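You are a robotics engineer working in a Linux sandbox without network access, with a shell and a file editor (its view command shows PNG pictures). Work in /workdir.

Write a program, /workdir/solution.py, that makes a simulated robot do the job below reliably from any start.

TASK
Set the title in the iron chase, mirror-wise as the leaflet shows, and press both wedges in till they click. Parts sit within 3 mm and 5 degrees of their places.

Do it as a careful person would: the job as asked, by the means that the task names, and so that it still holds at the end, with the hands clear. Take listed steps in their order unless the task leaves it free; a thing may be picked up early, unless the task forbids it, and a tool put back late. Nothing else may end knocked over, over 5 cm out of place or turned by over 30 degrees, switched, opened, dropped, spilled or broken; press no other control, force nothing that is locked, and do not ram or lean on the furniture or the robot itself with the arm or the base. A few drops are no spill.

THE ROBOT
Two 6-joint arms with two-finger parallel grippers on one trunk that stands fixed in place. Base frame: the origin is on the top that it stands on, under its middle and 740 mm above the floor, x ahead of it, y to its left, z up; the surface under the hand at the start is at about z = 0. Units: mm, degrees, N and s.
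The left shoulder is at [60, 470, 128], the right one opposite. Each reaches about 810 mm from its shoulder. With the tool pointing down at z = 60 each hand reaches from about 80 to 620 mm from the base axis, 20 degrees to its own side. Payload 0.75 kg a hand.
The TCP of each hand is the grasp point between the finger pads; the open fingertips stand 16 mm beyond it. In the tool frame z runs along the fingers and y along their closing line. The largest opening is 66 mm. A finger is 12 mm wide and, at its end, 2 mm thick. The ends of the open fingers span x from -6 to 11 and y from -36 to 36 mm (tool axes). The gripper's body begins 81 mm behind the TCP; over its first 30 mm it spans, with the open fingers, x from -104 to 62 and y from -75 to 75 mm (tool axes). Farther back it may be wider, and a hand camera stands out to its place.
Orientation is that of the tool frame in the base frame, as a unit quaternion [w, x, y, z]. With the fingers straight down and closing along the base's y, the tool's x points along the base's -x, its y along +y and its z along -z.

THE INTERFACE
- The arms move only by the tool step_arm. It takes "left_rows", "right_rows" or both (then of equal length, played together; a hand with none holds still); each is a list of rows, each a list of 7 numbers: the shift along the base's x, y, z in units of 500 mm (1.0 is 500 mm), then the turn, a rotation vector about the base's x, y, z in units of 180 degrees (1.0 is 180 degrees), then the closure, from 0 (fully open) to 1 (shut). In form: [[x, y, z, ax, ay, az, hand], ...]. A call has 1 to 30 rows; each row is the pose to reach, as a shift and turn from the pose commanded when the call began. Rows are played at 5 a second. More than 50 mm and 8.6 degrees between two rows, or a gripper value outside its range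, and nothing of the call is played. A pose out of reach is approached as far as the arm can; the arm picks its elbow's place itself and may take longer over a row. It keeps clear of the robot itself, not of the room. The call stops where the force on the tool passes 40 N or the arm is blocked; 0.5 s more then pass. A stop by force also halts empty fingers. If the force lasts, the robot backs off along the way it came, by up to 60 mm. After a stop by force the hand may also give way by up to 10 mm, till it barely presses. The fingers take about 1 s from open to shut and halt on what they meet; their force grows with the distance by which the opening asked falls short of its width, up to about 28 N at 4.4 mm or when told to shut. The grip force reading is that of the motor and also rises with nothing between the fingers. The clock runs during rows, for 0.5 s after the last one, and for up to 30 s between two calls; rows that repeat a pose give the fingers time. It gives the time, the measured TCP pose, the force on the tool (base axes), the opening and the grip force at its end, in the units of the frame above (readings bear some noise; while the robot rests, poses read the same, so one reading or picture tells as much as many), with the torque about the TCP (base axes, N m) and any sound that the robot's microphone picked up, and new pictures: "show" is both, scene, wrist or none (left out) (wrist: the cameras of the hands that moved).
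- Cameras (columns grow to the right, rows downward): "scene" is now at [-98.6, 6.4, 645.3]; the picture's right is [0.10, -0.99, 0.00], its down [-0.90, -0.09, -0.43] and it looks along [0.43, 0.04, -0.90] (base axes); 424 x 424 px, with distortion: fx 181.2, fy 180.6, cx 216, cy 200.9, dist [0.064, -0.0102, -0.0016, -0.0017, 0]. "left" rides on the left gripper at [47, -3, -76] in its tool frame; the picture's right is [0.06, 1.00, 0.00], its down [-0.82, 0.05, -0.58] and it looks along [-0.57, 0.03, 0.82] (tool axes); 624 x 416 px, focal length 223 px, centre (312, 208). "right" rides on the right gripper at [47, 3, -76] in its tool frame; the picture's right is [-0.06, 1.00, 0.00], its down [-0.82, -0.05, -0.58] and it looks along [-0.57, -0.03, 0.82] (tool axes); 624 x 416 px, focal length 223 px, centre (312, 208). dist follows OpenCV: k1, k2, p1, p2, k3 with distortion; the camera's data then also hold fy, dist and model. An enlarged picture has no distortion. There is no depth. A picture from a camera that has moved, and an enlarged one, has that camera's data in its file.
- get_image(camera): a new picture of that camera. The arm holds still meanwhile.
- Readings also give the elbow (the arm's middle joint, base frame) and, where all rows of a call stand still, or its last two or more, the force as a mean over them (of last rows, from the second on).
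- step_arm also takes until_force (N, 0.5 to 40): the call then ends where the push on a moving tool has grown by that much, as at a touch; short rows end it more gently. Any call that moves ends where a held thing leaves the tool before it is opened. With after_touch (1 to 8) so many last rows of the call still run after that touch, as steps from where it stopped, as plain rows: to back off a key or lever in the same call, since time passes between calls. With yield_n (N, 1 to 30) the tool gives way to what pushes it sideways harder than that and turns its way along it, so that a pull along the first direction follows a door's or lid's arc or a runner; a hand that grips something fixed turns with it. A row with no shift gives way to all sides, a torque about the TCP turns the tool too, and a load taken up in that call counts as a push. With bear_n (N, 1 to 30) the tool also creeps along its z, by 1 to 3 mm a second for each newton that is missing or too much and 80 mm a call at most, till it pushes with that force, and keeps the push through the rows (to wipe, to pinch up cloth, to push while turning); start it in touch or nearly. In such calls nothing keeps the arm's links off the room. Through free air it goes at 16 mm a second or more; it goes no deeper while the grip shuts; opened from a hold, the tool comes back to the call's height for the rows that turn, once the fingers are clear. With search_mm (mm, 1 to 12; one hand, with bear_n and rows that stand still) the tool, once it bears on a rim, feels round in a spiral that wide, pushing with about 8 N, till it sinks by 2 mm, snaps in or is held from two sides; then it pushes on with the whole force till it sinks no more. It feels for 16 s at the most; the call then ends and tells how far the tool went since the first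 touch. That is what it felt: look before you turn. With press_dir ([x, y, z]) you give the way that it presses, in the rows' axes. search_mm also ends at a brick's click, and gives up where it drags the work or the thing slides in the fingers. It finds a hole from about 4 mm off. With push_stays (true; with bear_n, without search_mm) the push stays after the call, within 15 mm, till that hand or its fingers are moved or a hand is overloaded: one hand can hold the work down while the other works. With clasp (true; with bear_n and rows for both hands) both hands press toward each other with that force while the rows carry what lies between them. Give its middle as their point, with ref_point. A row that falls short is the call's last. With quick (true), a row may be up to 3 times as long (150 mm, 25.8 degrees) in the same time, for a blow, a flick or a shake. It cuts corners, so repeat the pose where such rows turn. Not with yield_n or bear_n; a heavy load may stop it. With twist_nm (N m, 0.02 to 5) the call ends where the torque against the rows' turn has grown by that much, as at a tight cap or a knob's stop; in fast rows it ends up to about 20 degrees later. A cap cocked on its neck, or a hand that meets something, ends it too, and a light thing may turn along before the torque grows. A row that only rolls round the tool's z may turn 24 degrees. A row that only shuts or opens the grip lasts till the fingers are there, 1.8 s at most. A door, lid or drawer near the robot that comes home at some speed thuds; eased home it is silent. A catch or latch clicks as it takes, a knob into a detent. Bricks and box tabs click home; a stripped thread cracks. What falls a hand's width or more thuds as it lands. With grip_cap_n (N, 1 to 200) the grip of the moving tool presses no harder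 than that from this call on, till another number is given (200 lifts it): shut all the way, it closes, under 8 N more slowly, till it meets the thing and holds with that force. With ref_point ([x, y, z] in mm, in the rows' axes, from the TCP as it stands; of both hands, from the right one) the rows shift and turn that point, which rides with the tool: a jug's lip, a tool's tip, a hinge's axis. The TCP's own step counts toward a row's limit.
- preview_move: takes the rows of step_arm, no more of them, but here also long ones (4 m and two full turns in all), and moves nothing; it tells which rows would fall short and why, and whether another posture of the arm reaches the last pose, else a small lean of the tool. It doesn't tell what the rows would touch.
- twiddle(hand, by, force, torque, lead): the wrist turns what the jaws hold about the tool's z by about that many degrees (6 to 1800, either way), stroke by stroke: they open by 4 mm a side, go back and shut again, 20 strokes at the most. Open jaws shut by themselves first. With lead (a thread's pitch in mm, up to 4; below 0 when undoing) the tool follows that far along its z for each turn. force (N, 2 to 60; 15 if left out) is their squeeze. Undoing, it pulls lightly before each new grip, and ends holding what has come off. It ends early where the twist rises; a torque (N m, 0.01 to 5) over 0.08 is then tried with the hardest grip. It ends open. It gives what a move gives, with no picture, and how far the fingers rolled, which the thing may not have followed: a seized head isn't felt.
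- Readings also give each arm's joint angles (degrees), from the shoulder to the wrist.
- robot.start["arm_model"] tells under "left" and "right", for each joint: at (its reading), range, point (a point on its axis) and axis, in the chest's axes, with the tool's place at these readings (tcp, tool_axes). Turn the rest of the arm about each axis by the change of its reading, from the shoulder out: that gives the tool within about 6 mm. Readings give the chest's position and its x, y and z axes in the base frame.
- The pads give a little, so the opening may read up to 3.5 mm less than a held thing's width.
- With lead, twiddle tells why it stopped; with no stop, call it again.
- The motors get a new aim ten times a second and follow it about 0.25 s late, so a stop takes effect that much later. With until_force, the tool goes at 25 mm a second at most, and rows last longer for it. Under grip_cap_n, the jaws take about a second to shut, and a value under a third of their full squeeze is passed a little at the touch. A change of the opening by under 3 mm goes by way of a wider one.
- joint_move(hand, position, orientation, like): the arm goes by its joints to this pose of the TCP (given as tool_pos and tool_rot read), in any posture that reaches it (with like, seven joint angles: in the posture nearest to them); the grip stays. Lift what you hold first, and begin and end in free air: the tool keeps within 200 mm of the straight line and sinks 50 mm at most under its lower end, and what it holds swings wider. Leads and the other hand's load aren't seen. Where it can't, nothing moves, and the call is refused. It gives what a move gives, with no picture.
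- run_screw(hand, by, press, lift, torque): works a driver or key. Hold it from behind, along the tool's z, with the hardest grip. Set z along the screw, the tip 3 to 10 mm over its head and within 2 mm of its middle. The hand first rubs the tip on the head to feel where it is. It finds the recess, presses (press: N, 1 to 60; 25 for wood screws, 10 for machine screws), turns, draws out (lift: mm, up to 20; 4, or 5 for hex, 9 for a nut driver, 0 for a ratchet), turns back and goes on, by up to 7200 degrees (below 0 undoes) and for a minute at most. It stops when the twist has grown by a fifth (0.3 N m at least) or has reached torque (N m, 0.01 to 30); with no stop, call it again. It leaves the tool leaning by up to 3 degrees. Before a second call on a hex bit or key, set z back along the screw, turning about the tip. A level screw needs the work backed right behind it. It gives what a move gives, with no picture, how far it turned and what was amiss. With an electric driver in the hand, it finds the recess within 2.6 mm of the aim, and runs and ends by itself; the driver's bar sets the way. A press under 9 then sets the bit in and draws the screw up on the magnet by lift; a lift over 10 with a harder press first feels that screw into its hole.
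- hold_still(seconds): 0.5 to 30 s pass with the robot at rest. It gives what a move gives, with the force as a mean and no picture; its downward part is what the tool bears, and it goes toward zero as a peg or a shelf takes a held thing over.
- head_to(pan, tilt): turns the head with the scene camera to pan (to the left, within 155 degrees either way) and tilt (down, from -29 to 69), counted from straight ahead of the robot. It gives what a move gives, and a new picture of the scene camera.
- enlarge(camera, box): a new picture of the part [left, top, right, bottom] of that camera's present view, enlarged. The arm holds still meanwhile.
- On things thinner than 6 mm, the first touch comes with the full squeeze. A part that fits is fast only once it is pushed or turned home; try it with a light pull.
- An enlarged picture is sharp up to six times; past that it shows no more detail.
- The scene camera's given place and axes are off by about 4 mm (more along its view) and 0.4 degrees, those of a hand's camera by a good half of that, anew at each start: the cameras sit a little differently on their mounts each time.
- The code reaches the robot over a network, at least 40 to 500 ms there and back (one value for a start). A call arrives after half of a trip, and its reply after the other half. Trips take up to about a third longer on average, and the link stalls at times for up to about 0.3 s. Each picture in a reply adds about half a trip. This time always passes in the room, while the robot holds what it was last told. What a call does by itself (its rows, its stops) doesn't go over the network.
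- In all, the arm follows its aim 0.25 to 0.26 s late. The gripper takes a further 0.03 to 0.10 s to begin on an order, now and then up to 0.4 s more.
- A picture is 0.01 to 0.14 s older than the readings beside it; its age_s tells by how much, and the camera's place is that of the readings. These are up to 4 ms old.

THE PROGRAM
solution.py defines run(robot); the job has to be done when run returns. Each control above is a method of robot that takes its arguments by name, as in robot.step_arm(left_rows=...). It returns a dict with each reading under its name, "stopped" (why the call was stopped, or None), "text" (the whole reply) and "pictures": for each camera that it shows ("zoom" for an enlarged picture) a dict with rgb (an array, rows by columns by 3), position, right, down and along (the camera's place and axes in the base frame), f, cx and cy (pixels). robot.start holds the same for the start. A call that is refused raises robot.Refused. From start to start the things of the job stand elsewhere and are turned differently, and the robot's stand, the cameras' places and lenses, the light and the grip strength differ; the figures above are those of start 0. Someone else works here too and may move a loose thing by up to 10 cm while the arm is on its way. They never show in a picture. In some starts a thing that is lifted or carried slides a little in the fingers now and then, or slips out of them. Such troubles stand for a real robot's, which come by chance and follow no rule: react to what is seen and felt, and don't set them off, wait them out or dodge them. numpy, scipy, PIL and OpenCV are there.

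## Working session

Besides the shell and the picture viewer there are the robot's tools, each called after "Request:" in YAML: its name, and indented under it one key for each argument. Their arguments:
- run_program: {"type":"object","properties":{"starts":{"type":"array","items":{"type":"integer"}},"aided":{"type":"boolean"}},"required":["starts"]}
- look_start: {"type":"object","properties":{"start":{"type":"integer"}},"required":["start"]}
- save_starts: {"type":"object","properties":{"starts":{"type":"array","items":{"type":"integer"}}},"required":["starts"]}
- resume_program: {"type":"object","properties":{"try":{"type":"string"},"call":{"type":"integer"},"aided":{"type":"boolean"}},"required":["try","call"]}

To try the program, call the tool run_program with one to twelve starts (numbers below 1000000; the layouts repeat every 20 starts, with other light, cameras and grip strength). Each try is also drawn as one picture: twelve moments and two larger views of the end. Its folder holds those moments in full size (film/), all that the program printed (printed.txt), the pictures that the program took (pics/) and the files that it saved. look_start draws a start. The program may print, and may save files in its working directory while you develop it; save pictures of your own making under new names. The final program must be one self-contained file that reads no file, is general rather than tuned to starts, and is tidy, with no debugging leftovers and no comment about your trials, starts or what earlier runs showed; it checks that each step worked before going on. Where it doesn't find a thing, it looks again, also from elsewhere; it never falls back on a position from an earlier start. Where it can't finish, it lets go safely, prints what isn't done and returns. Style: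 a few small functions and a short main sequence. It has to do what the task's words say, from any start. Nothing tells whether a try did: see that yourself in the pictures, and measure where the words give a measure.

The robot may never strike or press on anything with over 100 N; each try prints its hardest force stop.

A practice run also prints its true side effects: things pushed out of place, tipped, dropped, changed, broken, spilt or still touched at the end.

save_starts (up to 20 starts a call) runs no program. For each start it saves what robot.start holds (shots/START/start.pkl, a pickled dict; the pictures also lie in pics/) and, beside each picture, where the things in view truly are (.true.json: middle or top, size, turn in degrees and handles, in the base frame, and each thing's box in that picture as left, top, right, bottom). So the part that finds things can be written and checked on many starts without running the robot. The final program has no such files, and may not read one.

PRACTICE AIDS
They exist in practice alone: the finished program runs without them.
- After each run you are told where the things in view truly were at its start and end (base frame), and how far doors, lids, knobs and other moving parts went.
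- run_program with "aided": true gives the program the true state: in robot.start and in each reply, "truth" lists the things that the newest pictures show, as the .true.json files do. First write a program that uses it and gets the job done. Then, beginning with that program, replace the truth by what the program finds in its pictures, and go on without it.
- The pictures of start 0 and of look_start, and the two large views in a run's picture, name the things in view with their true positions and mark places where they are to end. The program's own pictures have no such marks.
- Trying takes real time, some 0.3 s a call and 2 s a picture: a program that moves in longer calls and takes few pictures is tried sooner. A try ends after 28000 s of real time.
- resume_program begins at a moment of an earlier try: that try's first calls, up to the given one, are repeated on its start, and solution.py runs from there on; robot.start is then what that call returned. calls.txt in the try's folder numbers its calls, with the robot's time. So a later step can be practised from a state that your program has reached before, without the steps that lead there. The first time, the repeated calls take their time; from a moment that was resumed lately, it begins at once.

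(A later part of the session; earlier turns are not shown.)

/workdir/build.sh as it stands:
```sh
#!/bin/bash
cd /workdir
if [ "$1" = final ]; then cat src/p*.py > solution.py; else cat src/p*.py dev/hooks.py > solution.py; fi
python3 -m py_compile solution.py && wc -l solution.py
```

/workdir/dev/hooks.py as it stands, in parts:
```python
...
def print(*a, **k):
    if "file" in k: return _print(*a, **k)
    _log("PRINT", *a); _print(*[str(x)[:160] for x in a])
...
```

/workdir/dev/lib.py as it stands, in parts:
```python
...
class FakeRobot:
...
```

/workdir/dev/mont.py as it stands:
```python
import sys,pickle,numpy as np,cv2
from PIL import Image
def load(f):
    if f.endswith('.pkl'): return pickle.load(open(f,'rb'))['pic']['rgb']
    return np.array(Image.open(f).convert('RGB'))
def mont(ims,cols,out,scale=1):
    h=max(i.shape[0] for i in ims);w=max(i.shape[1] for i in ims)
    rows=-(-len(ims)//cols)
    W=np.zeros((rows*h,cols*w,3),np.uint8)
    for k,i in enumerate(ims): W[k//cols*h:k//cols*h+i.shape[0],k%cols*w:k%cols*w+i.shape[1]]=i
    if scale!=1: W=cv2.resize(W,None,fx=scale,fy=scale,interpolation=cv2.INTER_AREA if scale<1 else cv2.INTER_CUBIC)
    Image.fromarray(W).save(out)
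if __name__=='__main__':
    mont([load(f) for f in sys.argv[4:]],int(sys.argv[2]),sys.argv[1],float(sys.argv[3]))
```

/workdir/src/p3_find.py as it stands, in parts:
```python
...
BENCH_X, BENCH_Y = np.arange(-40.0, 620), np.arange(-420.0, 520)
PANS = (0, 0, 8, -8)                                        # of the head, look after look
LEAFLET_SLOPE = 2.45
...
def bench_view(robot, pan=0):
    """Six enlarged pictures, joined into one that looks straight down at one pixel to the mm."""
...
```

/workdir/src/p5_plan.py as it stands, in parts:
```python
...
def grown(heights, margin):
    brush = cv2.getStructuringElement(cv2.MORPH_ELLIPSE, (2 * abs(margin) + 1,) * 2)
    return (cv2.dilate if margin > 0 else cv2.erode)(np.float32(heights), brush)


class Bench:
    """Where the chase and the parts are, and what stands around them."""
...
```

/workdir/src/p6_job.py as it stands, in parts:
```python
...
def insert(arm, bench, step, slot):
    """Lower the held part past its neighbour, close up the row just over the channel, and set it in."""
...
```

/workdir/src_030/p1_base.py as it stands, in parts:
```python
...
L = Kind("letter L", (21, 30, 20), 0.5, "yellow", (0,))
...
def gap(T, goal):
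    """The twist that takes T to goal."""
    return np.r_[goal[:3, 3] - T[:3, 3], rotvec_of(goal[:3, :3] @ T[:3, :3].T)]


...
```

```bash
cd /workdir && export OMP_NUM_THREADS=1 OPENBLAS_NUM_THREADS=1 && cat > dev/pn.py <<'EOF'
from lib import *
ims=[]
for s in (9,2,15,16):
    B0=None
    for n in range(3):
        v=bench_view(FakeRobot(f'runs/032_start{s}/survey{n}.pkl'));b=Bench(v)
        if B0 is None: B0=b
        d=[min(np.linalg.norm(gap(p.pose,q.pose)[:2]) for q in B0.loose if q.kind==p.kind) for p in b.loose]
        print(s,n,'eye',v.eye,len(b.loose),'max d %.1f'%max(d),'chase',gap(B0.chase,b.chase)[[0,1,5]],'strays',len(b.strays),'lower',((B0.standing-grown(b.standing,8))>10).sum(),'higher',((b.standing-grown(B0.standing,8))>10).sum())
        if s in (9,15):
            t=v.tone;L=np.exp(t[...,0]);rgb=np.dstack([np.exp(t[...,1]),np.ones_like(L),np.exp(-t[...,2])]);rgb=rgb/rgb.mean(2,keepdims=True)*L[...,None]
            im=(np.clip(rgb*.5,0,1)**.8*255).astype(np.uint8)
            h=cv2.applyColorMap(np.uint8(np.clip(b.standing,0,255)),cv2.COLORMAP_JET)[...,::-1]
            ims+=[(im[::-1,::-1].copy(),h[::-1,::-1].copy())]
mont([a for a,b in ims[:3]]+[b for a,b in ims[:3]]+[a for a,b in ims[3:]]+[b for a,b in ims[3:]],3,'pics/m.png',.45)
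EOF
python3 dev/pn.py
```

```text
9 0 eye [-92.7  -0.1 650.4] 10 max d 0.0 chase [0. 0. 0.] strays 2 lower 0 higher 0
9 1 eye [-93.4   9.3 650.4] 10 max d 1.3 chase [-0.29 -0.27  0.03] strays 3 lower 701 higher 2315
9 2 eye [-93.4  -9.3 650.4] 10 max d 1.0 chase [0.25 0.18 0.02] strays 2 lower 3921 higher 300
2 0 eye [-92.6  -0.  650.6] 10 max d 0.0 chase [0. 0. 0.] strays 2 lower 0 higher 0
2 1 eye [-93.2   9.3 650.6] 10 max d 1.3 chase [-0.56 -0.3   0.03] strays 3 lower 695 higher 2915
2 2 eye [-93.2  -9.3 650.6] 10 max d 1.3 chase [0.57 0.18 0.02] strays 2 lower 4372 higher 201
15 0 eye [-90.6   0.1 646.7] 10 max d 0.0 chase [0. 0. 0.] strays 2 lower 0 higher 0
15 1 eye [-91.2   9.5 646.6] 10 max d 2.3 chase [-0.95  1.43 -0.01] strays 3 lower 514 higher 1485
15 2 eye [-91.3  -9.6 646.7] 10 max d 2.4 chase [ 0.75 -1.56  0.02] strays 2 lower 4267 higher 545
16 0 eye [-92.7  -0.1 650.5] 10 max d 0.0 chase [0. 0. 0.] strays 3 lower 0 higher 0
16 1 eye [-93.3   9.3 650.5] 10 max d 1.3 chase [ 0.87 -0.56  0.03] strays 3 lower 3019 higher 1607
16 2 eye [-93.3  -9.3 650.5] 10 max d 1.7 chase [-0.71  0.64 -0.03] strays 3 lower 4427 higher 3554
```

View /workdir/pics/m.png

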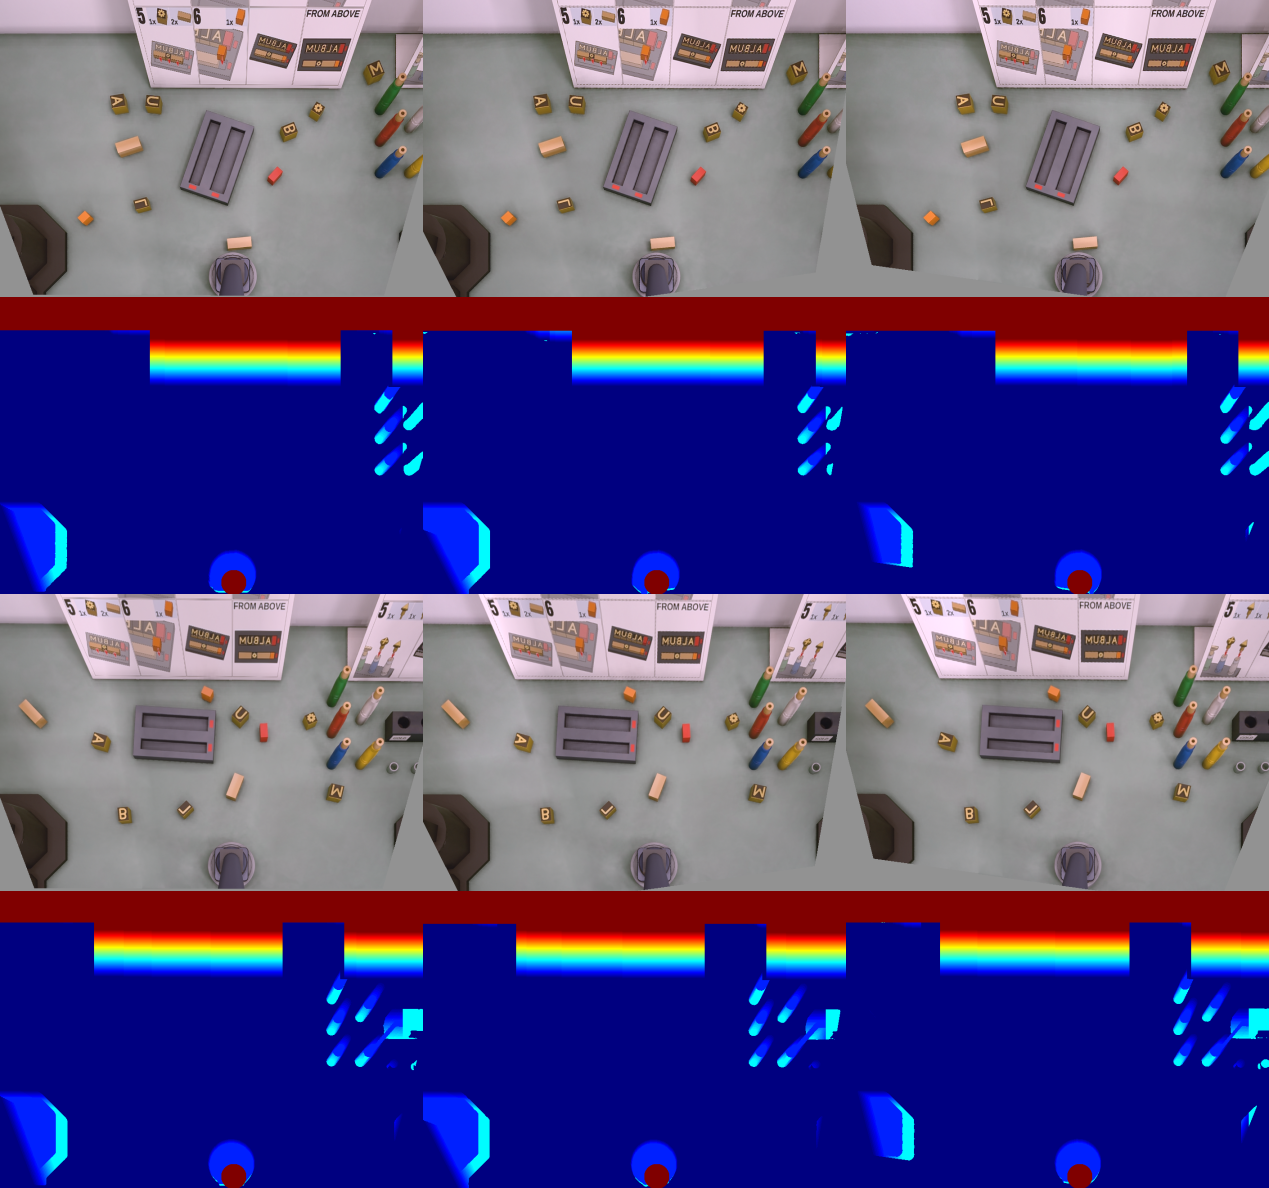

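```bash
cd /workdir && sed -i 's/^PANS = (0, 0, 8, -8) /PANS = (0, 0, -8, 4) /' src/p3_find.py && grep -n "^PANS" src/p3_find.py && ./build.sh final && rm -rf src_033 && cp -r src src_033 && cp solution.py final_033.py
```

```text
5:PANS = (0, 0, -8, 4)                                        # of the head, look after look
1425 solution.py
```

Request:
run_program:
  starts: [200,201,202,203,204,205,206,207,208,209]
  aided: false

```text
start 200: the program ran to its end; ended at 597 s after 486 calls; force stops 0; side effects: none; picture: runs/033_start200/film.png
truly, at the start (base frame, mm): iron chase middle [301.0, 1.0, 9.0], turned -178.0 degrees; letter m type middle [206.0, -116.0, 12.0], turned 74.0 degrees; letter u type middle [103.0, 127.0, 12.0], turned -96.0 degrees; letter b type middle [405.0, -217.0, 12.0], turned -53.0 degrees; letter l type middle [172.0, 89.0, 12.0], turned -72.0 degrees; letter a type middle [311.0, 399.0, 12.0], turned -150.0 degrees; rosette type middle [148.0, 17.0, 12.0], turned -90.0 degrees; wooden spacer middle [321.0, 187.0, 10.0], turned -51.0 degrees; wooden spacer middle [284.0, -178.0, 10.0], turned -70.0 degrees; red wedge middle [291.0, 125.0, 11.0], turned 5.0 degrees; orange wedge middle [464.0, 316.0, 11.0], turned 173.0 degrees; title leaflet middle [476.0, 41.0, 147.0], turned -90.0 degrees; red handle middle [305.0, -275.0, 45.0], turned -90.0 degrees; blue handle middle [235.0, -275.0, 45.0], turned -90.0 degrees; green handle middle [375.0, -275.0, 45.0], turned -90.0 degrees; white handle middle [335.0, -340.0, 45.0], turned -90.0 degrees
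truly, at the end (base frame, mm): iron chase middle [301.0, 1.0, 9.0], turned -178.0 degrees; letter m type middle [359.0, -21.0, 20.0], turned -178.0 degrees; letter u type middle [332.0, -23.0, 20.0], turned -178.0 degrees; letter b type middle [308.0, -24.0, 20.0], turned -178.0 degrees; letter l type middle [286.0, -24.0, 20.0], turned -178.0 degrees; letter a type middle [260.0, -25.0, 20.0], turned -177.0 degrees; rosette type middle [309.0, 29.0, 20.0], turned 92.0 degrees; wooden spacer middle [346.0, 30.0, 18.0], turned 2.0 degrees; wooden spacer middle [272.0, 27.0, 18.0], turned 2.0 degrees; red wedge middle [238.0, -26.0, 19.0], turned -178.0 degrees; orange wedge middle [236.0, 26.0, 19.0], turned -177.0 degrees; yellow handle middle [235.0, -340.0, 45.0], turned -90.0 degrees; white handle middle [335.0, -340.0, 45.0], turned -90.0 degrees; iron tool stand middle [310.0, -520.0, 17.0], turned -90.0 degrees; ferrule middle [225.0, -465.0, 7.0], turned -90.0 degrees; ferrule middle [225.0, -410.0, 7.0], turned -90.0 degrees
The title is set, and both wedges have clicked.

start 201: the program ran to its end; ended at 609 s after 515 calls; force stops 0; side effects: none; picture: runs/033_start201/film.png
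truly, at the start (base frame, mm): iron chase middle [218.0, -41.0, 9.0], turned 1.0 degrees; letter m type middle [397.0, -263.0, 12.0], turned 84.0 degrees; letter u type middle [114.0, 239.0, 12.0], turned 91.0 degrees; letter b type middle [414.0, -208.0, 12.0], turned -17.0 degrees; letter l type middle [290.0, 320.0, 12.0], turned -150.0 degrees; letter a type middle [131.0, 151.0, 12.0], turned -157.0 degrees; rosette type middle [259.0, -180.0, 12.0], turned -176.0 degrees; wooden spacer middle [317.0, 72.0, 10.0], turned 86.0 degrees; wooden spacer middle [55.0, -231.0, 10.0], turned -82.0 degrees; red wedge middle [325.0, -166.0, 11.0], turned -162.0 degrees; orange wedge middle [250.0, 177.0, 11.0], turned 132.0 degrees; title leaflet middle [445.0, 70.0, 147.0], turned -91.0 degrees; green handle middle [375.0, -325.0, 45.0], turned -90.0 degrees; red handle middle [305.0, -325.0, 45.0], turned -90.0 degrees; blue handle middle [235.0, -325.0, 45.0], turned -90.0 degrees; white handle middle [335.0, -390.0, 45.0], turned -90.0 degrees
truly, at the end (base frame, mm): iron chase middle [218.0, -41.0, 9.0], turned 1.0 degrees; letter m type middle [160.0, -18.0, 20.0], turned 1.0 degrees; letter u type middle [188.0, -18.0, 20.0], turned 1.0 degrees; letter b type middle [212.0, -17.0, 20.0], turned 1.0 degrees; letter l type middle [234.0, -17.0, 20.0], turned 1.0 degrees; letter a type middle [259.0, -17.0, 20.0], turned 1.0 degrees; rosette type middle [209.0, -70.0, 20.0], turned -179.0 degrees; wooden spacer middle [247.0, -69.0, 18.0], turned 1.0 degrees; wooden spacer middle [172.0, -69.0, 18.0], turned -179.0 degrees; red wedge middle [281.0, -17.0, 19.0], turned -179.0 degrees; orange wedge middle [282.0, -69.0, 19.0], turned 1.0 degrees; yellow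 handle middle [235.0, -390.0, 45.0], turned -90.0 degrees; white handle middle [335.0, -390.0, 45.0], turned -90.0 degrees; red handle middle [305.0, -325.0, 45.0], turned -90.0 degrees; blue handle middle [235.0, -325.0, 45.0], turned -90.0 degrees; ferrule middle [225.0, -460.0, 7.0], turned -90.0 degrees
Looking again: the letter M is not where it was
The title is set, and both wedges have clicked.

start 202: the program ran to its end; ended at 455 s after 457 calls; force stops 0; side effects: none; picture: runs/033_start202/film.png
truly, at the start (base frame, mm): iron chase middle [232.0, 26.0, 9.0], turned -145.0 degrees; letter m type middle [151.0, -213.0, 12.0], turned -4.0 degrees; letter u type middle [218.0, 200.0, 12.0], turned 114.0 degrees; letter b type middle [380.0, 132.0, 12.0], turned -20.0 degrees; letter l type middle [286.0, 169.0, 12.0], turned 37.0 degrees; letter a type middle [380.0, -8.0, 12.0], turned 104.0 degrees; rosette type middle [299.0, -202.0, 12.0], turned -41.0 degrees; wooden spacer middle [247.0, 337.0, 10.0], turned -44.0 degrees; wooden spacer middle [278.0, -131.0, 10.0], turned -51.0 degrees; red wedge middle [337.0, -102.0, 11.0], turned -59.0 degrees; orange wedge middle [308.0, 269.0, 11.0], turned 102.0 degrees; title leaflet middle [482.0, 0.0, 147.0], turned -90.0 degrees; red handle middle [305.0, -325.0, 45.0], turned -90.0 degrees; blue handle middle [235.0, -325.0, 45.0], turned -90.0 degrees; green handle middle [375.0, -325.0, 45.0], turned -90.0 degrees; yellow handle middle [235.0, -390.0, 45.0], turned -90.0 degrees
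truly, at the end (base frame, mm): iron chase middle [232.0, 26.0, 9.0], turned -145.0 degrees; letter m type middle [292.0, 39.0, 20.0], turned -145.0 degrees; letter u type middle [270.0, 24.0, 20.0], turned -145.0 degrees; letter b type middle [250.0, 10.0, 20.0], turned -145.0 degrees; letter l type middle [233.0, -3.0, 20.0], turned -145.0 degrees; letter a type middle [212.0, -16.0, 20.0], turned -145.0 degrees; rosette type middle [223.0, 55.0, 20.0], turned -55.0 degrees; wooden spacer middle [192.0, 33.0, 18.0], turned 35.0 degrees; wooden spacer middle [253.0, 76.0, 18.0], turned 35.0 degrees; red wedge middle [194.0, -30.0, 19.0], turned -145.0 degrees; orange wedge middle [164.0, 13.0, 19.0], turned -145.0 degrees; yellow handle middle [235.0, -390.0, 45.0], turned -90.0 degrees; white handle middle [335.0, -390.0, 45.0], turned -90.0 degrees; red handle middle [305.0, -325.0, 45.0], turned -90.0 degrees; blue handle middle [235.0, -325.0, 45.0], turned -90.0 degrees; ferrule middle [225.0, -460.0, 7.0], turned -90.0 degrees
The title is set, and both wedges have clicked.

start 203: the program ran to its end; ended at 819 s after 556 calls; force stops 0; side effects: none; picture: runs/033_start203/film.png
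truly, at the start (base frame, mm): iron chase middle [311.0, 13.0, 9.0], turned 96.0 degrees; letter m type middle [132.0, -142.0, 12.0], turned 107.0 degrees; letter u type middle [266.0, 266.0, 12.0], turned 156.0 degrees; letter b type middle [130.0, -278.0, 12.0], turned -94.0 degrees; letter l type middle [46.0, 209.0, 12.0], turned -103.0 degrees; letter a type middle [174.0, -38.0, 12.0], turned -105.0 degrees; rosette type middle [375.0, -279.0, 12.0], turned 61.0 degrees; wooden spacer middle [246.0, 202.0, 10.0], turned -134.0 degrees; wooden spacer middle [212.0, -144.0, 10.0], turned -43.0 degrees; red wedge middle [78.0, -213.0, 11.0], turned 147.0 degrees; orange wedge middle [223.0, 98.0, 11.0], turned -179.0 degrees; title leaflet middle [488.0, 26.0, 147.0], turned -90.0 degrees; blue handle middle [235.0, -325.0, 45.0], turned -90.0 degrees; red handle middle [305.0, -325.0, 45.0], turned -90.0 degrees; green handle middle [375.0, -325.0, 45.0], turned -90.0 degrees; yellow handle middle [235.0, -390.0, 45.0], turned -90.0 degrees
truly, at the end (base frame, mm): iron chase middle [311.0, 13.0, 9.0], turned 96.0 degrees; letter m type middle [294.0, -47.0, 20.0], turned 96.0 degrees; letter u type middle [291.0, -20.0, 20.0], turned 96.0 degrees; letter b type middle [288.0, 4.0, 20.0], turned 96.0 degrees; letter l type middle [286.0, 26.0, 20.0], turned 96.0 degrees; letter a type middle [283.0, 51.0, 20.0], turned 97.0 degrees; rosette type middle [340.0, 8.0, 20.0], turned -83.0 degrees; wooden spacer middle [344.0, -29.0, 18.0], turned 96.0 degrees; wooden spacer middle [335.0, 45.0, 18.0], turned -83.0 degrees; red wedge middle [280.0, 73.0, 19.0], turned 97.0 degrees; orange wedge middle [332.0, 79.0, 19.0], turned 97.0 degrees; yellow handle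 middle [235.0, -390.0, 45.0], turned -90.0 degrees; white handle middle [335.0, -390.0, 45.0], turned -90.0 degrees; blue handle middle [235.0, -325.0, 45.0], turned -90.0 degrees; red handle middle [305.0, -325.0, 45.0], turned -90.0 degrees; ferrule middle [225.0, -460.0, 7.0], turned -90.0 degrees
Looking again: the letter B is not seen in the fingers
Looking again: the right arm was stopped
The title is set, and both wedges have clicked.

start 204: the program ran to its end; ended at 499 s after 464 calls; force stops 0; side effects: none; picture: runs/033_start204/film.png
truly, at the start (base frame, mm): iron chase middle [190.0, -28.0, 9.0], turned 129.0 degrees; letter m type middle [34.0, -178.0, 12.0], turned 163.0 degrees; letter u type middle [215.0, 139.0, 12.0], turned 109.0 degrees; letter b type middle [337.0, -150.0, 12.0], turned -42.0 degrees; letter l type middle [301.0, 205.0, 12.0], turned -120.0 degrees; letter a type middle [151.0, 196.0, 12.0], turned -136.0 degrees; rosette type middle [300.0, -264.0, 12.0], turned -27.0 degrees; wooden spacer middle [351.0, 10.0, 10.0], turned 39.0 degrees; wooden spacer middle [133.0, -232.0, 10.0], turned -165.0 degrees; red wedge middle [350.0, -68.0, 11.0], turned -48.0 degrees; orange wedge middle [357.0, 121.0, 11.0], turned 51.0 degrees; title leaflet middle [476.0, 5.0, 147.0], turned -90.0 degrees; red handle middle [305.0, -325.0, 45.0], turned -90.0 degrees; green handle middle [375.0, -325.0, 45.0], turned -90.0 degrees; blue handle middle [235.0, -325.0, 45.0], turned -90.0 degrees; white handle middle [335.0, -390.0, 45.0], turned -90.0 degrees
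truly, at the end (base frame, mm): iron chase middle [190.0, -28.0, 9.0], turned 129.0 degrees; letter m type middle [208.0, -88.0, 20.0], turned 129.0 degrees; letter u type middle [190.0, -67.0, 20.0], turned 129.0 degrees; letter b type middle [176.0, -48.0, 20.0], turned 129.0 degrees; letter l type middle [162.0, -31.0, 20.0], turned 129.0 degrees; letter a type middle [146.0, -13.0, 20.0], turned 129.0 degrees; rosette type middle [218.0, -17.0, 20.0], turned 39.0 degrees; wooden spacer middle [194.0, 11.0, 18.0], turned -51.0 degrees; wooden spacer middle [241.0, -46.0, 18.0], turned -51.0 degrees; red wedge middle [132.0, 6.0, 19.0], turned -51.0 degrees; orange wedge middle [172.0, 39.0, 19.0], turned -51.0 degrees; yellow handle middle [235.0, -390.0, 45.0], turned -90.0 degrees; white handle middle [335.0, -390.0, 45.0], turned -90.0 degrees; blue handle middle [235.0, -325.0, 45.0], turned -90.0 degrees; ferrule middle [225.0, -460.0, 7.0], turned -90.0 degrees; red handle middle [305.0, -325.0, 45.0], turned -90.0 degrees
The title is set, and both wedges have clicked.

start 205: the program ran to its end; ended at 438 s after 460 calls; force stops 0; side effects: none; picture: runs/033_start205/film.png
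truly, at the start (base frame, mm): iron chase middle [308.0, -10.0, 9.0], turned -90.0 degrees; letter m type middle [288.0, -251.0, 12.0], turned -78.0 degrees; letter u type middle [349.0, 189.0, 12.0], turned 176.0 degrees; letter b type middle [185.0, -241.0, 12.0], turned -99.0 degrees; letter l type middle [335.0, 341.0, 12.0], turned 15.0 degrees; letter a type middle [260.0, 142.0, 12.0], turned -71.0 degrees; rosette type middle [280.0, -173.0, 12.0], turned -24.0 degrees; wooden spacer middle [251.0, 302.0, 10.0], turned -17.0 degrees; wooden spacer middle [130.0, -96.0, 10.0], turned -51.0 degrees; red wedge middle [351.0, -158.0, 11.0], turned -43.0 degrees; orange wedge middle [219.0, -27.0, 11.0], turned -60.0 degrees; title leaflet middle [482.0, 0.0, 147.0], turned -90.0 degrees; red handle middle [305.0, -325.0, 45.0], turned -90.0 degrees; green handle middle [375.0, -325.0, 45.0], turned -90.0 degrees; blue handle middle [235.0, -325.0, 45.0], turned -90.0 degrees; white handle middle [335.0, -390.0, 45.0], turned -90.0 degrees
truly, at the end (base frame, mm): iron chase middle [308.0, -10.0, 9.0], turned -90.0 degrees; letter m type middle [332.0, 48.0, 20.0], turned -90.0 degrees; letter u type middle [332.0, 21.0, 20.0], turned -90.0 degrees; letter b type middle [332.0, -3.0, 20.0], turned -90.0 degrees; letter l type middle [332.0, -25.0, 20.0], turned -90.0 degrees; letter a type middle [332.0, -51.0, 20.0], turned -90.0 degrees; rosette type middle [280.0, -1.0, 20.0], turned 0.0 degrees; wooden spacer middle [280.0, 36.0, 18.0], turned -90.0 degrees; wooden spacer middle [281.0, -38.0, 18.0], turned -90.0 degrees; red wedge middle [332.0, -73.0, 19.0], turned -89.0 degrees; orange wedge middle [280.0, -73.0, 19.0], turned -90.0 degrees; yellow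 handle middle [235.0, -390.0, 45.0], turned -90.0 degrees; white handle middle [335.0, -390.0, 45.0], turned -90.0 degrees; red handle middle [305.0, -325.0, 45.0], turned -90.0 degrees; blue handle middle [235.0, -325.0, 45.0], turned -90.0 degrees; ferrule middle [225.0, -460.0, 7.0], turned -90.0 degrees
The title is set, and both wedges have clicked.

start 206: the program ran to its end; ended at 684 s after 537 calls; force stops 0; side effects: none; picture: runs/033_start206/film.png
truly, at the start (base frame, mm): iron chase middle [295.0, 0.0, 9.0], turned -90.0 degrees; letter m type middle [167.0, 14.0, 12.0], turned -156.0 degrees; letter u type middle [471.0, 328.0, 12.0], turned -33.0 degrees; letter b type middle [334.0, -269.0, 12.0], turned -121.0 degrees; letter l type middle [379.0, -73.0, 12.0], turned -164.0 degrees; letter a type middle [344.0, 136.0, 12.0], turned -86.0 degrees; rosette type middle [279.0, -160.0, 12.0], turned 145.0 degrees; wooden spacer middle [230.0, 179.0, 10.0], turned 82.0 degrees; wooden spacer middle [55.0, -218.0, 10.0], turned -45.0 degrees; red wedge middle [130.0, 90.0, 11.0], turned -12.0 degrees; orange wedge middle [62.0, 81.0, 11.0], turned -41.0 degrees; title leaflet middle [482.0, 0.0, 147.0], turned -90.0 degrees; red handle middle [305.0, -325.0, 45.0], turned -90.0 degrees; green handle middle [375.0, -325.0, 45.0], turned -90.0 degrees; blue handle middle [235.0, -325.0, 45.0], turned -90.0 degrees; white handle middle [335.0, -390.0, 45.0], turned -90.0 degrees
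truly, at the end (base frame, mm): iron chase middle [295.0, 0.0, 9.0], turned -90.0 degrees; letter m type middle [319.0, 57.0, 20.0], turned -90.0 degrees; letter u type middle [319.0, 30.0, 20.0], turned -90.0 degrees; letter b type middle [320.0, 6.0, 20.0], turned -90.0 degrees; letter l type middle [319.0, -16.0, 20.0], turned -90.0 degrees; letter a type middle [319.0, -40.0, 20.0], turned -90.0 degrees; rosette type middle [267.0, 9.0, 20.0], turned -90.0 degrees; wooden spacer middle [267.0, 46.0, 18.0], turned 90.0 degrees; wooden spacer middle [267.0, -28.0, 18.0], turned -90.0 degrees; red wedge middle [319.0, -63.0, 19.0], turned 90.0 degrees; orange wedge middle [267.0, -63.0, 19.0], turned -90.0 degrees; yellow handle middle [235.0, -390.0, 45.0], turned -90.0 degrees; white handle middle [335.0, -390.0, 45.0], turned -90.0 degrees; red handle middle [305.0, -325.0, 45.0], turned -90.0 degrees; blue handle middle [235.0, -325.0, 45.0], turned -90.0 degrees; ferrule middle [225.0, -460.0, 7.0], turned -90.0 degrees
Looking again: the rosette is not where it was
Looking again: the rosette is not seen in the fingers
Looking again: the right arm was stopped
The title is set, and both wedges have clicked.

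start 207: the program ran to its end; ended at 522 s after 523 calls; force stops 0; side effects: none; picture: runs/033_start207/film.png
truly, at the start (base frame, mm): iron chase middle [288.0, 99.0, 9.0], turned -93.0 degrees; letter m type middle [321.0, -125.0, 12.0], turned -18.0 degrees; letter u type middle [322.0, 324.0, 12.0], turned 169.0 degrees; letter b type middle [176.0, 180.0, 12.0], turned -27.0 degrees; letter l type middle [313.0, 392.0, 12.0], turned -62.0 degrees; letter a type middle [330.0, -30.0, 12.0], turned -24.0 degrees; rosette type middle [161.0, -35.0, 12.0], turned -6.0 degrees; wooden spacer middle [239.0, 277.0, 10.0], turned 119.0 degrees; wooden spacer middle [58.0, -89.0, 10.0], turned -59.0 degrees; red wedge middle [389.0, 98.0, 11.0], turned -121.0 degrees; orange wedge middle [307.0, 247.0, 11.0], turned -21.0 degrees; tool leaflet middle [482.0, -470.0, 147.0], turned -90.0 degrees; iron tool stand middle [310.0, -470.0, 17.0], turned -90.0 degrees; white handle middle [335.0, -290.0, 45.0], turned -90.0 degrees; star head middle [343.0, -670.0, 34.0], turned -90.0 degrees; ferrule middle [225.0, -470.0, 7.0], turned -90.0 degrees
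truly, at the end (base frame, mm): iron chase middle [288.0, 99.0, 9.0], turned -93.0 degrees; letter m type middle [315.0, 155.0, 20.0], turned -93.0 degrees; letter u type middle [314.0, 128.0, 20.0], turned -93.0 degrees; letter b type middle [312.0, 104.0, 20.0], turned -93.0 degrees; letter l type middle [311.0, 82.0, 20.0], turned -93.0 degrees; letter a type middle [310.0, 58.0, 20.0], turned -93.0 degrees; rosette type middle [261.0, 109.0, 20.0], turned 87.0 degrees; wooden spacer middle [258.0, 71.0, 18.0], turned 87.0 degrees; wooden spacer middle [263.0, 146.0, 18.0], turned -93.0 degrees; red wedge middle [309.0, 34.0, 19.0], turned 87.0 degrees; orange wedge middle [257.0, 37.0, 19.0], turned 87.0 degrees; iron tool stand middle [310.0, -470.0, 17.0], turned -90.0 degrees; ferrule middle [225.0, -415.0, 7.0], turned -90.0 degrees; ferrule middle [225.0, -470.0, 7.0], turned -90.0 degrees; tool leaflet middle [482.0, -470.0, 147.0], turned -90.0 degrees; ferrule middle [225.0, -360.0, 7.0], turned -90.0 degrees
Looking again: the orange wedge is not where it was
The title is set, and both wedges have clicked.

start 208: the program ran to its end; ended at 666 s after 474 calls; force stops 0; side effects: none; picture: runs/033_start208/film.png
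truly, at the start (base frame, mm): iron chase middle [121.0, 118.0, 9.0], turned 98.0 degrees; letter m type middle [356.0, 7.0, 12.0], turned 147.0 degrees; letter u type middle [210.0, -14.0, 12.0], turned -105.0 degrees; letter b type middle [380.0, 197.0, 12.0], turned 62.0 degrees; letter l type middle [361.0, 317.0, 12.0], turned -41.0 degrees; letter a type middle [258.0, 351.0, 12.0], turned -38.0 degrees; rosette type middle [101.0, -155.0, 12.0], turned 21.0 degrees; wooden spacer middle [377.0, 126.0, 10.0], turned -147.0 degrees; wooden spacer middle [270.0, 103.0, 10.0], turned 24.0 degrees; red wedge middle [310.0, -40.0, 11.0], turned -100.0 degrees; orange wedge middle [242.0, 177.0, 11.0], turned -136.0 degrees; title leaflet middle [487.0, 92.0, 147.0], turned -90.0 degrees; red handle middle [305.0, -225.0, 45.0], turned -90.0 degrees; blue handle middle [235.0, -225.0, 45.0], turned -90.0 degrees; green handle middle [375.0, -225.0, 45.0], turned -90.0 degrees; white handle middle [335.0, -290.0, 45.0], turned -90.0 degrees
truly, at the end (base frame, mm): iron chase middle [121.0, 118.0, 9.0], turned 98.0 degrees; letter m type middle [105.0, 58.0, 20.0], turned 98.0 degrees; letter u type middle [101.0, 85.0, 20.0], turned 98.0 degrees; letter b type middle [99.0, 108.0, 20.0], turned 98.0 degrees; letter l type middle [95.0, 130.0, 20.0], turned 98.0 degrees; letter a type middle [92.0, 154.0, 20.0], turned 98.0 degrees; rosette type middle [150.0, 113.0, 20.0], turned 98.0 degrees; wooden spacer middle [144.0, 149.0, 18.0], turned -82.0 degrees; wooden spacer middle [155.0, 76.0, 18.0], turned -82.0 degrees; red wedge middle [88.0, 178.0, 19.0], turned -82.0 degrees; orange wedge middle [140.0, 185.0, 19.0], turned 98.0 degrees; iron tool stand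 middle [310.0, -470.0, 17.0], turned -90.0 degrees; tool leaflet middle [481.0, -470.0, 147.0], turned -90.0 degrees; ferrule middle [225.0, -415.0, 7.0], turned -90.0 degrees; ferrule middle [225.0, -470.0, 7.0], turned -90.0 degrees; ferrule middle [225.0, -360.0, 7.0], turned -90.0 degrees
Looking again: the letter A is not seen in the fingers
Looking again: the left arm was stopped
The title is set, and both wedges have clicked.

start 209: the program ran to its end; ended at 103 s after 59 calls; force stops 0; side effects: type m is still touched; picture: runs/033_start209/film.png
truly, at the start (base frame, mm): iron chase middle [263.0, 34.0, 9.0], turned 161.0 degrees; letter m type middle [449.0, -307.0, 12.0], turned -68.0 degrees; letter u type middle [380.0, 173.0, 12.0], turned 174.0 degrees; letter b type middle [319.0, -121.0, 12.0], turned 22.0 degrees; letter l type middle [160.0, 197.0, 12.0], turned 15.0 degrees; letter a type middle [381.0, 248.0, 12.0], turned -171.0 degrees; rosette type middle [364.0, -183.0, 12.0], turned 57.0 degrees; wooden spacer middle [288.0, 227.0, 10.0], turned 108.0 degrees; wooden spacer middle [76.0, -14.0, 10.0], turned -85.0 degrees; red wedge middle [223.0, -91.0, 11.0], turned 48.0 degrees; orange wedge middle [131.0, 321.0, 11.0], turned -137.0 degrees; title leaflet middle [482.0, -29.0, 147.0], turned -90.0 degrees; green handle middle [375.0, -325.0, 45.0], turned -90.0 degrees; red handle middle [305.0, -325.0, 45.0], turned -90.0 degrees; blue handle middle [235.0, -325.0, 45.0], turned -90.0 degrees; white handle middle [335.0, -390.0, 45.0], turned -90.0 degrees
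truly, at the end (base frame, mm): iron chase middle [263.0, 34.0, 9.0], turned 161.0 degrees; letter m type middle [127.0, -96.0, 50.0], turned 46.0 degrees; letter u type middle [380.0, 173.0, 12.0], turned 173.0 degrees; letter b type middle [319.0, -121.0, 12.0], turned 22.0 degrees; letter a type middle [381.0, 248.0, 12.0], turned -171.0 degrees; rosette type middle [352.0, -179.0, 12.0], turned 85.0 degrees; wooden spacer middle [288.0, 227.0, 10.0], turned 108.0 degrees; wooden spacer middle [76.0, -14.0, 10.0], turned -85.0 degrees; red wedge middle [223.0, -91.0, 11.0], turned 48.0 degrees; orange wedge middle [131.0, 321.0, 11.0], turned -137.0 degrees; blue handle middle [235.0, -325.0, 45.0], turned -90.0 degrees; title leaflet middle [266.0, 78.0, 45.0], turned -102.0 degrees; red handle middle [305.0, -325.0, 45.0], turned -90.0 degrees; yellow handle middle [235.0, -390.0, 45.0], turned -90.0 degrees; green handle middle [375.0, -325.0, 45.0], turned -90.0 degrees; white handle middle [335.0, -390.0, 45.0], turned -90.0 degrees
Looking again: something has come to lie in the way
Looking again: no clear way for the right arm
Looking again: no clear way for the right arm
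Looking again: no clear way for the right arm
Looking again: no clear way for the right arm
Looking again: no clear way for the right arm
Looking again: no clear way for the right arm
Looking again: no clear way for the right arm
Looking again: no clear way for the right arm
Looking again: no clear way for the right arm
Looking again: no clear way for the right arm
Looking again: no clear way for the right arm
Not done: letter M, letter U, letter B, letter L, letter A, red wedge, spacer, rosette, spacer, orange wedge
```

View /workdir/runs/033_start209/film.png

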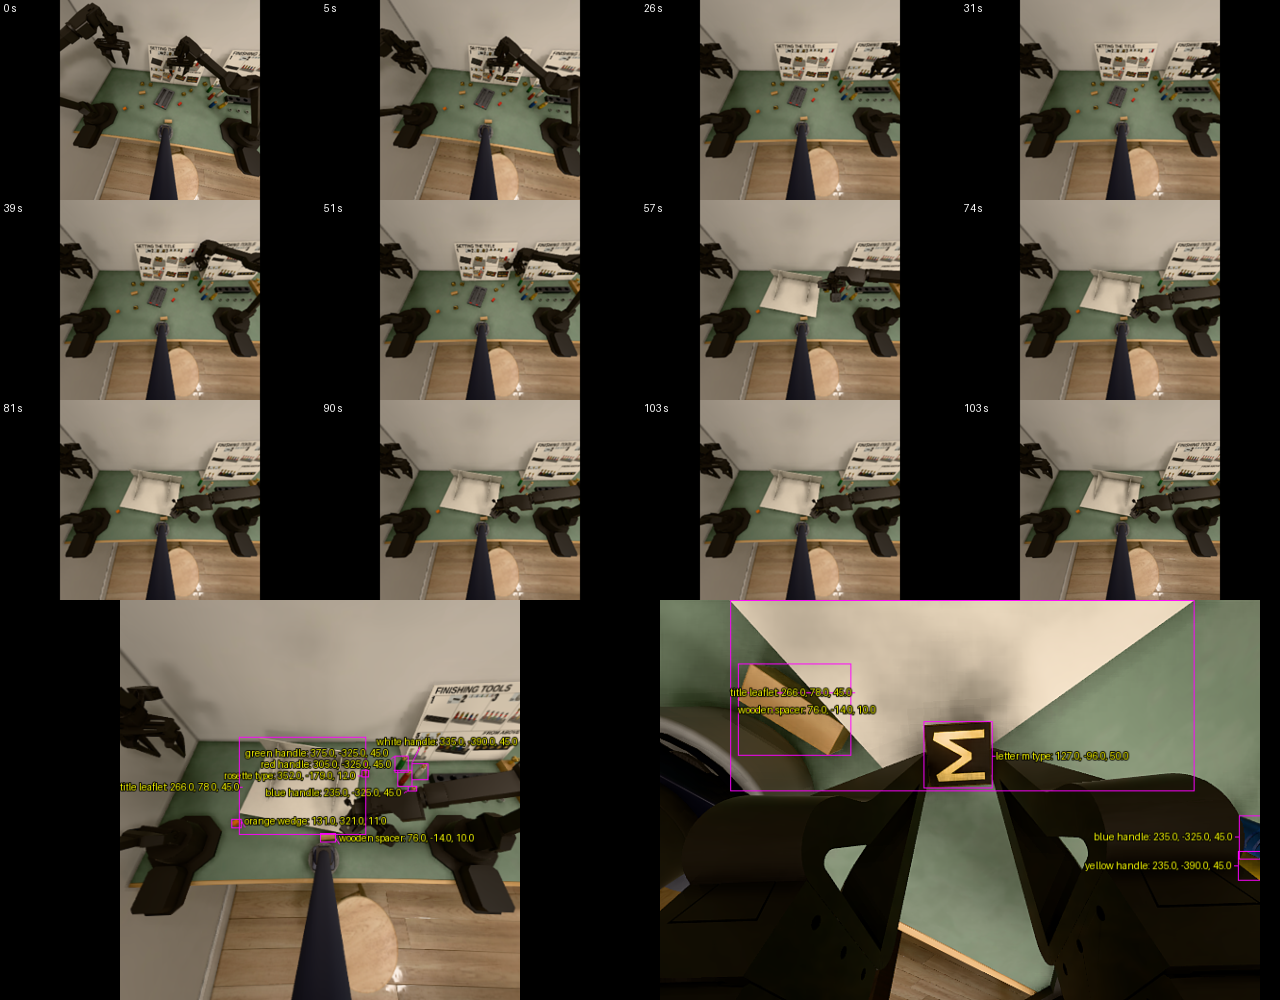

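```bash
cd /workdir; ls runs/033_start209 runs/033_start209/pics runs/033_start209/film; cat runs/033_start209/calls.txt | tr '\n' ';'
```

```text
runs/033_start209:
calls.txt
film
film.png
pics
printed.txt
solution.py

runs/033_start209/film:
00_0s.png
01_5s.png
02_26s.png
03_31s.png
04_39s.png
05_51s.png
06_57s.png
07_74s.png
08_81s.png
09_90s.png
10_103s.png
11_103s.png

runs/033_start209/pics:
000_left.json
000_left.png
000_right.json
000_right.png
000_scene.json
000_scene.png
008_scene.json
008_scene.png
009_zoom.json
009_zoom.png
010_zoom.json
010_zoom.png
011_zoom.json
011_zoom.png
012_zoom.json
012_zoom.png
013_zoom.json
013_zoom.png
014_zoom.json
014_zoom.png
033_zoom.json
033_zoom.png
038_zoom.json
038_zoom.png
048_zoom.json
048_zoom.png
054_zoom.json
054_zoom.png
1 1.4 s joint_move;2 2.5 s joint_move;3 2.7 s preview_move;4 5.0 s step_arm;5 5.3 s preview_move;6 9.6 s step_arm;7 10.8 s head_to;8 11.1 s enlarge;9 11.8 s enlarge;10 12.5 s enlarge;11 12.8 s enlarge;12 13.2 s enlarge;13 13.7 s enlarge;14 26.3 s preview_move;15 28.2 s preview_move;16 29.7 s preview_move;17 30.2 s preview_move;18 30.5 s preview_move;19 30.8 s preview_move;20 31.1 s preview_move;21 31.4 s preview_move;22 31.8 s preview_move;23 32.3 s preview_move;24 33.6 s step_arm;25 34.2 s preview_move;26 34.5 s preview_move;27 39.2 s step_arm;28 40.9 s step_arm;29 41.0 s enlarge;30 41.5 s preview_move;31 42.8 s step_arm;32 43.0 s preview_move;33 44.3 s step_arm;34 44.5 s enlarge;35 44.9 s preview_move;36 46.0 s step_arm;37 46.2 s preview_move;38 47.2 s step_arm;39 48.7 s step_arm;40 48.9 s preview_move;41 50.8 s step_arm;42 50.9 s enlarge;43 52.0 s preview_move;44 52.2 s preview_move;45 57.0 s step_arm;46 60.7 s step_arm;47 60.8 s enlarge;48 61.4 s preview_move;49 65.8 s preview_move;50 69.9 s preview_move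;51 73.7 s preview_move;52 76.8 s preview_move;53 81.0 s preview_move;54 86.0 s preview_move;55 89.9 s preview_move;56 93.2 s preview_move;57 96.1 s preview_move;58 98.9 s preview_move;59 103.4 s preview_move;
```

```bash
cd /workdir && python3 - <<'EOF'
import sys;sys.path.insert(0,'dev')
from mont import mont,load
import numpy as np,cv2
from PIL import Image
d='runs/033_start209/'
ims=[np.array(Image.open(d+'film/'+f).convert('RGB')) for f in ('04_39s.png','05_51s.png','06_57s.png')]
print([i.shape for i in ims])
ims=[cv2.resize(i[60:230,130:424],None,fx=2.1,fy=2.1,interpolation=cv2.INTER_CUBIC) for i in ims]
ims+=[np.array(Image.open(d+'pics/'+f).convert('RGB'))[:357,:617] for f in ('033_zoom.png','038_zoom.png','048_zoom.png')]
ims=[((i/255.)**.7*255).astype(np.uint8) for i in ims]
mont(ims,2,'pics/m.png',1)
EOF
cat runs/033_start209/pics/033_zoom.json runs/033_start209/pics/048_zoom.json; grep -h -A12 CHOOSE runs/030_start129/log.txt | grep -v preview | head -14 | cut -c1-200;  grep -h -A12 CHOOSE runs/029_start109/log.txt | grep -v preview | head -14 | cut -c1-200
```

```text
[(400, 640, 3), (400, 640, 3), (400, 640, 3)]
{"position": [457.5, -331.9, 152.3], "right": [-0.9936, -0.1129, -0.0055], "down": [-0.1061, 0.915, 0.3893], "along": [-0.0389, 0.3875, -0.9211], "f": 305.6, "cx": 312.0, "cy": 284.6, "age_s": 0.023}{"position": [449.1, -331.1, 158.2], "right": [-0.9968, -0.0805, 0.0025], "down": [-0.0734, 0.9212, 0.3822], "along": [-0.0331, 0.3807, -0.9241], "f": 305.6, "cx": 312.0, "cy": 284.6, "age_s": 0.035}  11.8 CHOOSE call 11 cpu 5.5 ('letter M', 'right', 165, 12, 'margin', 2, array([ 445.8, -308.8]), array([160., -60.]))
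  48.3   move right n 23 to [ 444.9 -301.9   72.6] miss [ 1.1 -2.5 -3.7 -0.3  0.5 -0.1]  trim [0.14, -0.02] w 49.1
  48.3   fit 1 letter M  sup 0.92 doubt [0.1 0.1 0.6] chg [ 4.5  0.4  1.7 -0.9 -0.8 -1.9]
  50.9   move right n 2 to [ 446.2 -300.3   49.6] miss [-0.1 -0.8 -0.8 -0.1  0.2  0.2]  trim [0.11, -0.02] w 49.1
  53.0   move right n 3 to [ 446.2 -300.3   27.6] miss [ 0.8  0.9  0.5  0.  -0.1  0.5]  trim [0.1, 0.03] w 49.1
  53.0   fit 2 letter M  sup 0.78 doubt [0.1 0.1 0.3] chg [-0.1 -0.4  1.1 -0.1 -0.  -0.2]
  57.9   move right n 5 to [ 446.1 -300.4   72.7] miss [-0.9  0.7 -1.6  0.1  0.2 -0.1]  trim [0.06, -0.01] w 29.3
  57.9   fit 3 letter M held sup 0.58 doubt [0.2 0.3 0.7] chg [ 0.1 -0.2 -0.1  0.3  0.  -0. ]
  57.9   fit 4 letter M held sup 0.65 doubt [0.1 0.2 0.8] chg [-0.6  2.7 -6.1  4.6  0.1 -1.8]
  57.9   fit 5 letter M held sup 1.00 doubt [0.1 0.1 0.4] chg [ 0.1  0.2 -0.7  0.   0.2  0.6]
  57.9 PICK call 21 cpu 1.8 ('held', array([ 1.9, -0.1, -0.8, -3.2,  0.1, 14.1]), 'err', array([-0.3, -0.1,  0.6,  1.1, -0.5, -1.7]))
  69.5   move right n 35 to [126.  -93.5  71.4] miss [ 0.  -0.1 -0.8 -0.2  0.2  0.1]  trim [-0.06, 0.06] w 29.3
  69.5   fit 6 letter M held sup 1.00 doubt [0.1 0.1 0.3] chg [ 0.2 -0.   0.4 -0.1  0.1 -0.1]
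--
  11.5 CHOOSE call 11 cpu 0.8 ('letter M', 'right', 0, 0, 'margin', 8, array([ 453.7, -315.7]), 'direct')
  37.0 REPLY step_arm stopped in row 19 (right hand): the force on the tool passed its limit at 53 N (the readings are from after the stop); the commanded pose is now the measured one {'stops so far':
  38.1 REPLY joint_move None {'stops so far': '1, the hardest at 53 N'}
  38.1 PRINT Looking again: the right arm was stopped
  42.8 REPLY step_arm None {'stops so far': '1, the hardest at 53 N'}
  42.8   move right n 14 to [ 270. -440.  240.] miss [-2.8 -0.1 -0.6 -0.  -0.5 -0.1]  trim [0.56, -0.11] w 43.0
  44.0 REPLY head_to None {'stops so far': '1, the hardest at 53 N'}
  44.0 CHOOSE call 22 cpu 0.7 ('letter M', 'right', 180, 0, 'margin', 8, array([ 453.7, -315.7]), 'direct')
  61.2 REPLY step_arm None {'stops so far': '1, the hardest at 53 N'}
  67.3 REPLY step_arm None {'stops so far': '1, the hardest at 53 N'}
  69.6 REPLY step_arm None {'stops so far': '1, the hardest at 53 N'}
  69.6   move right n 26 to [ 452.7 -313.4   72.5] miss [-3.   1.7 -2.1 -0.5  0.2  0.3]  trim [0.54, -0.39] w 43.0
  69.6   fit 1 letter M  sup 1.00 doubt [0.2 0.1 0.5] chg [-5.   8.3 -0.9 -0.3  0.4 -2. ]
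  72.2 REPLY step_arm None {'stops so far': '1, the hardest at 53 N'}
```

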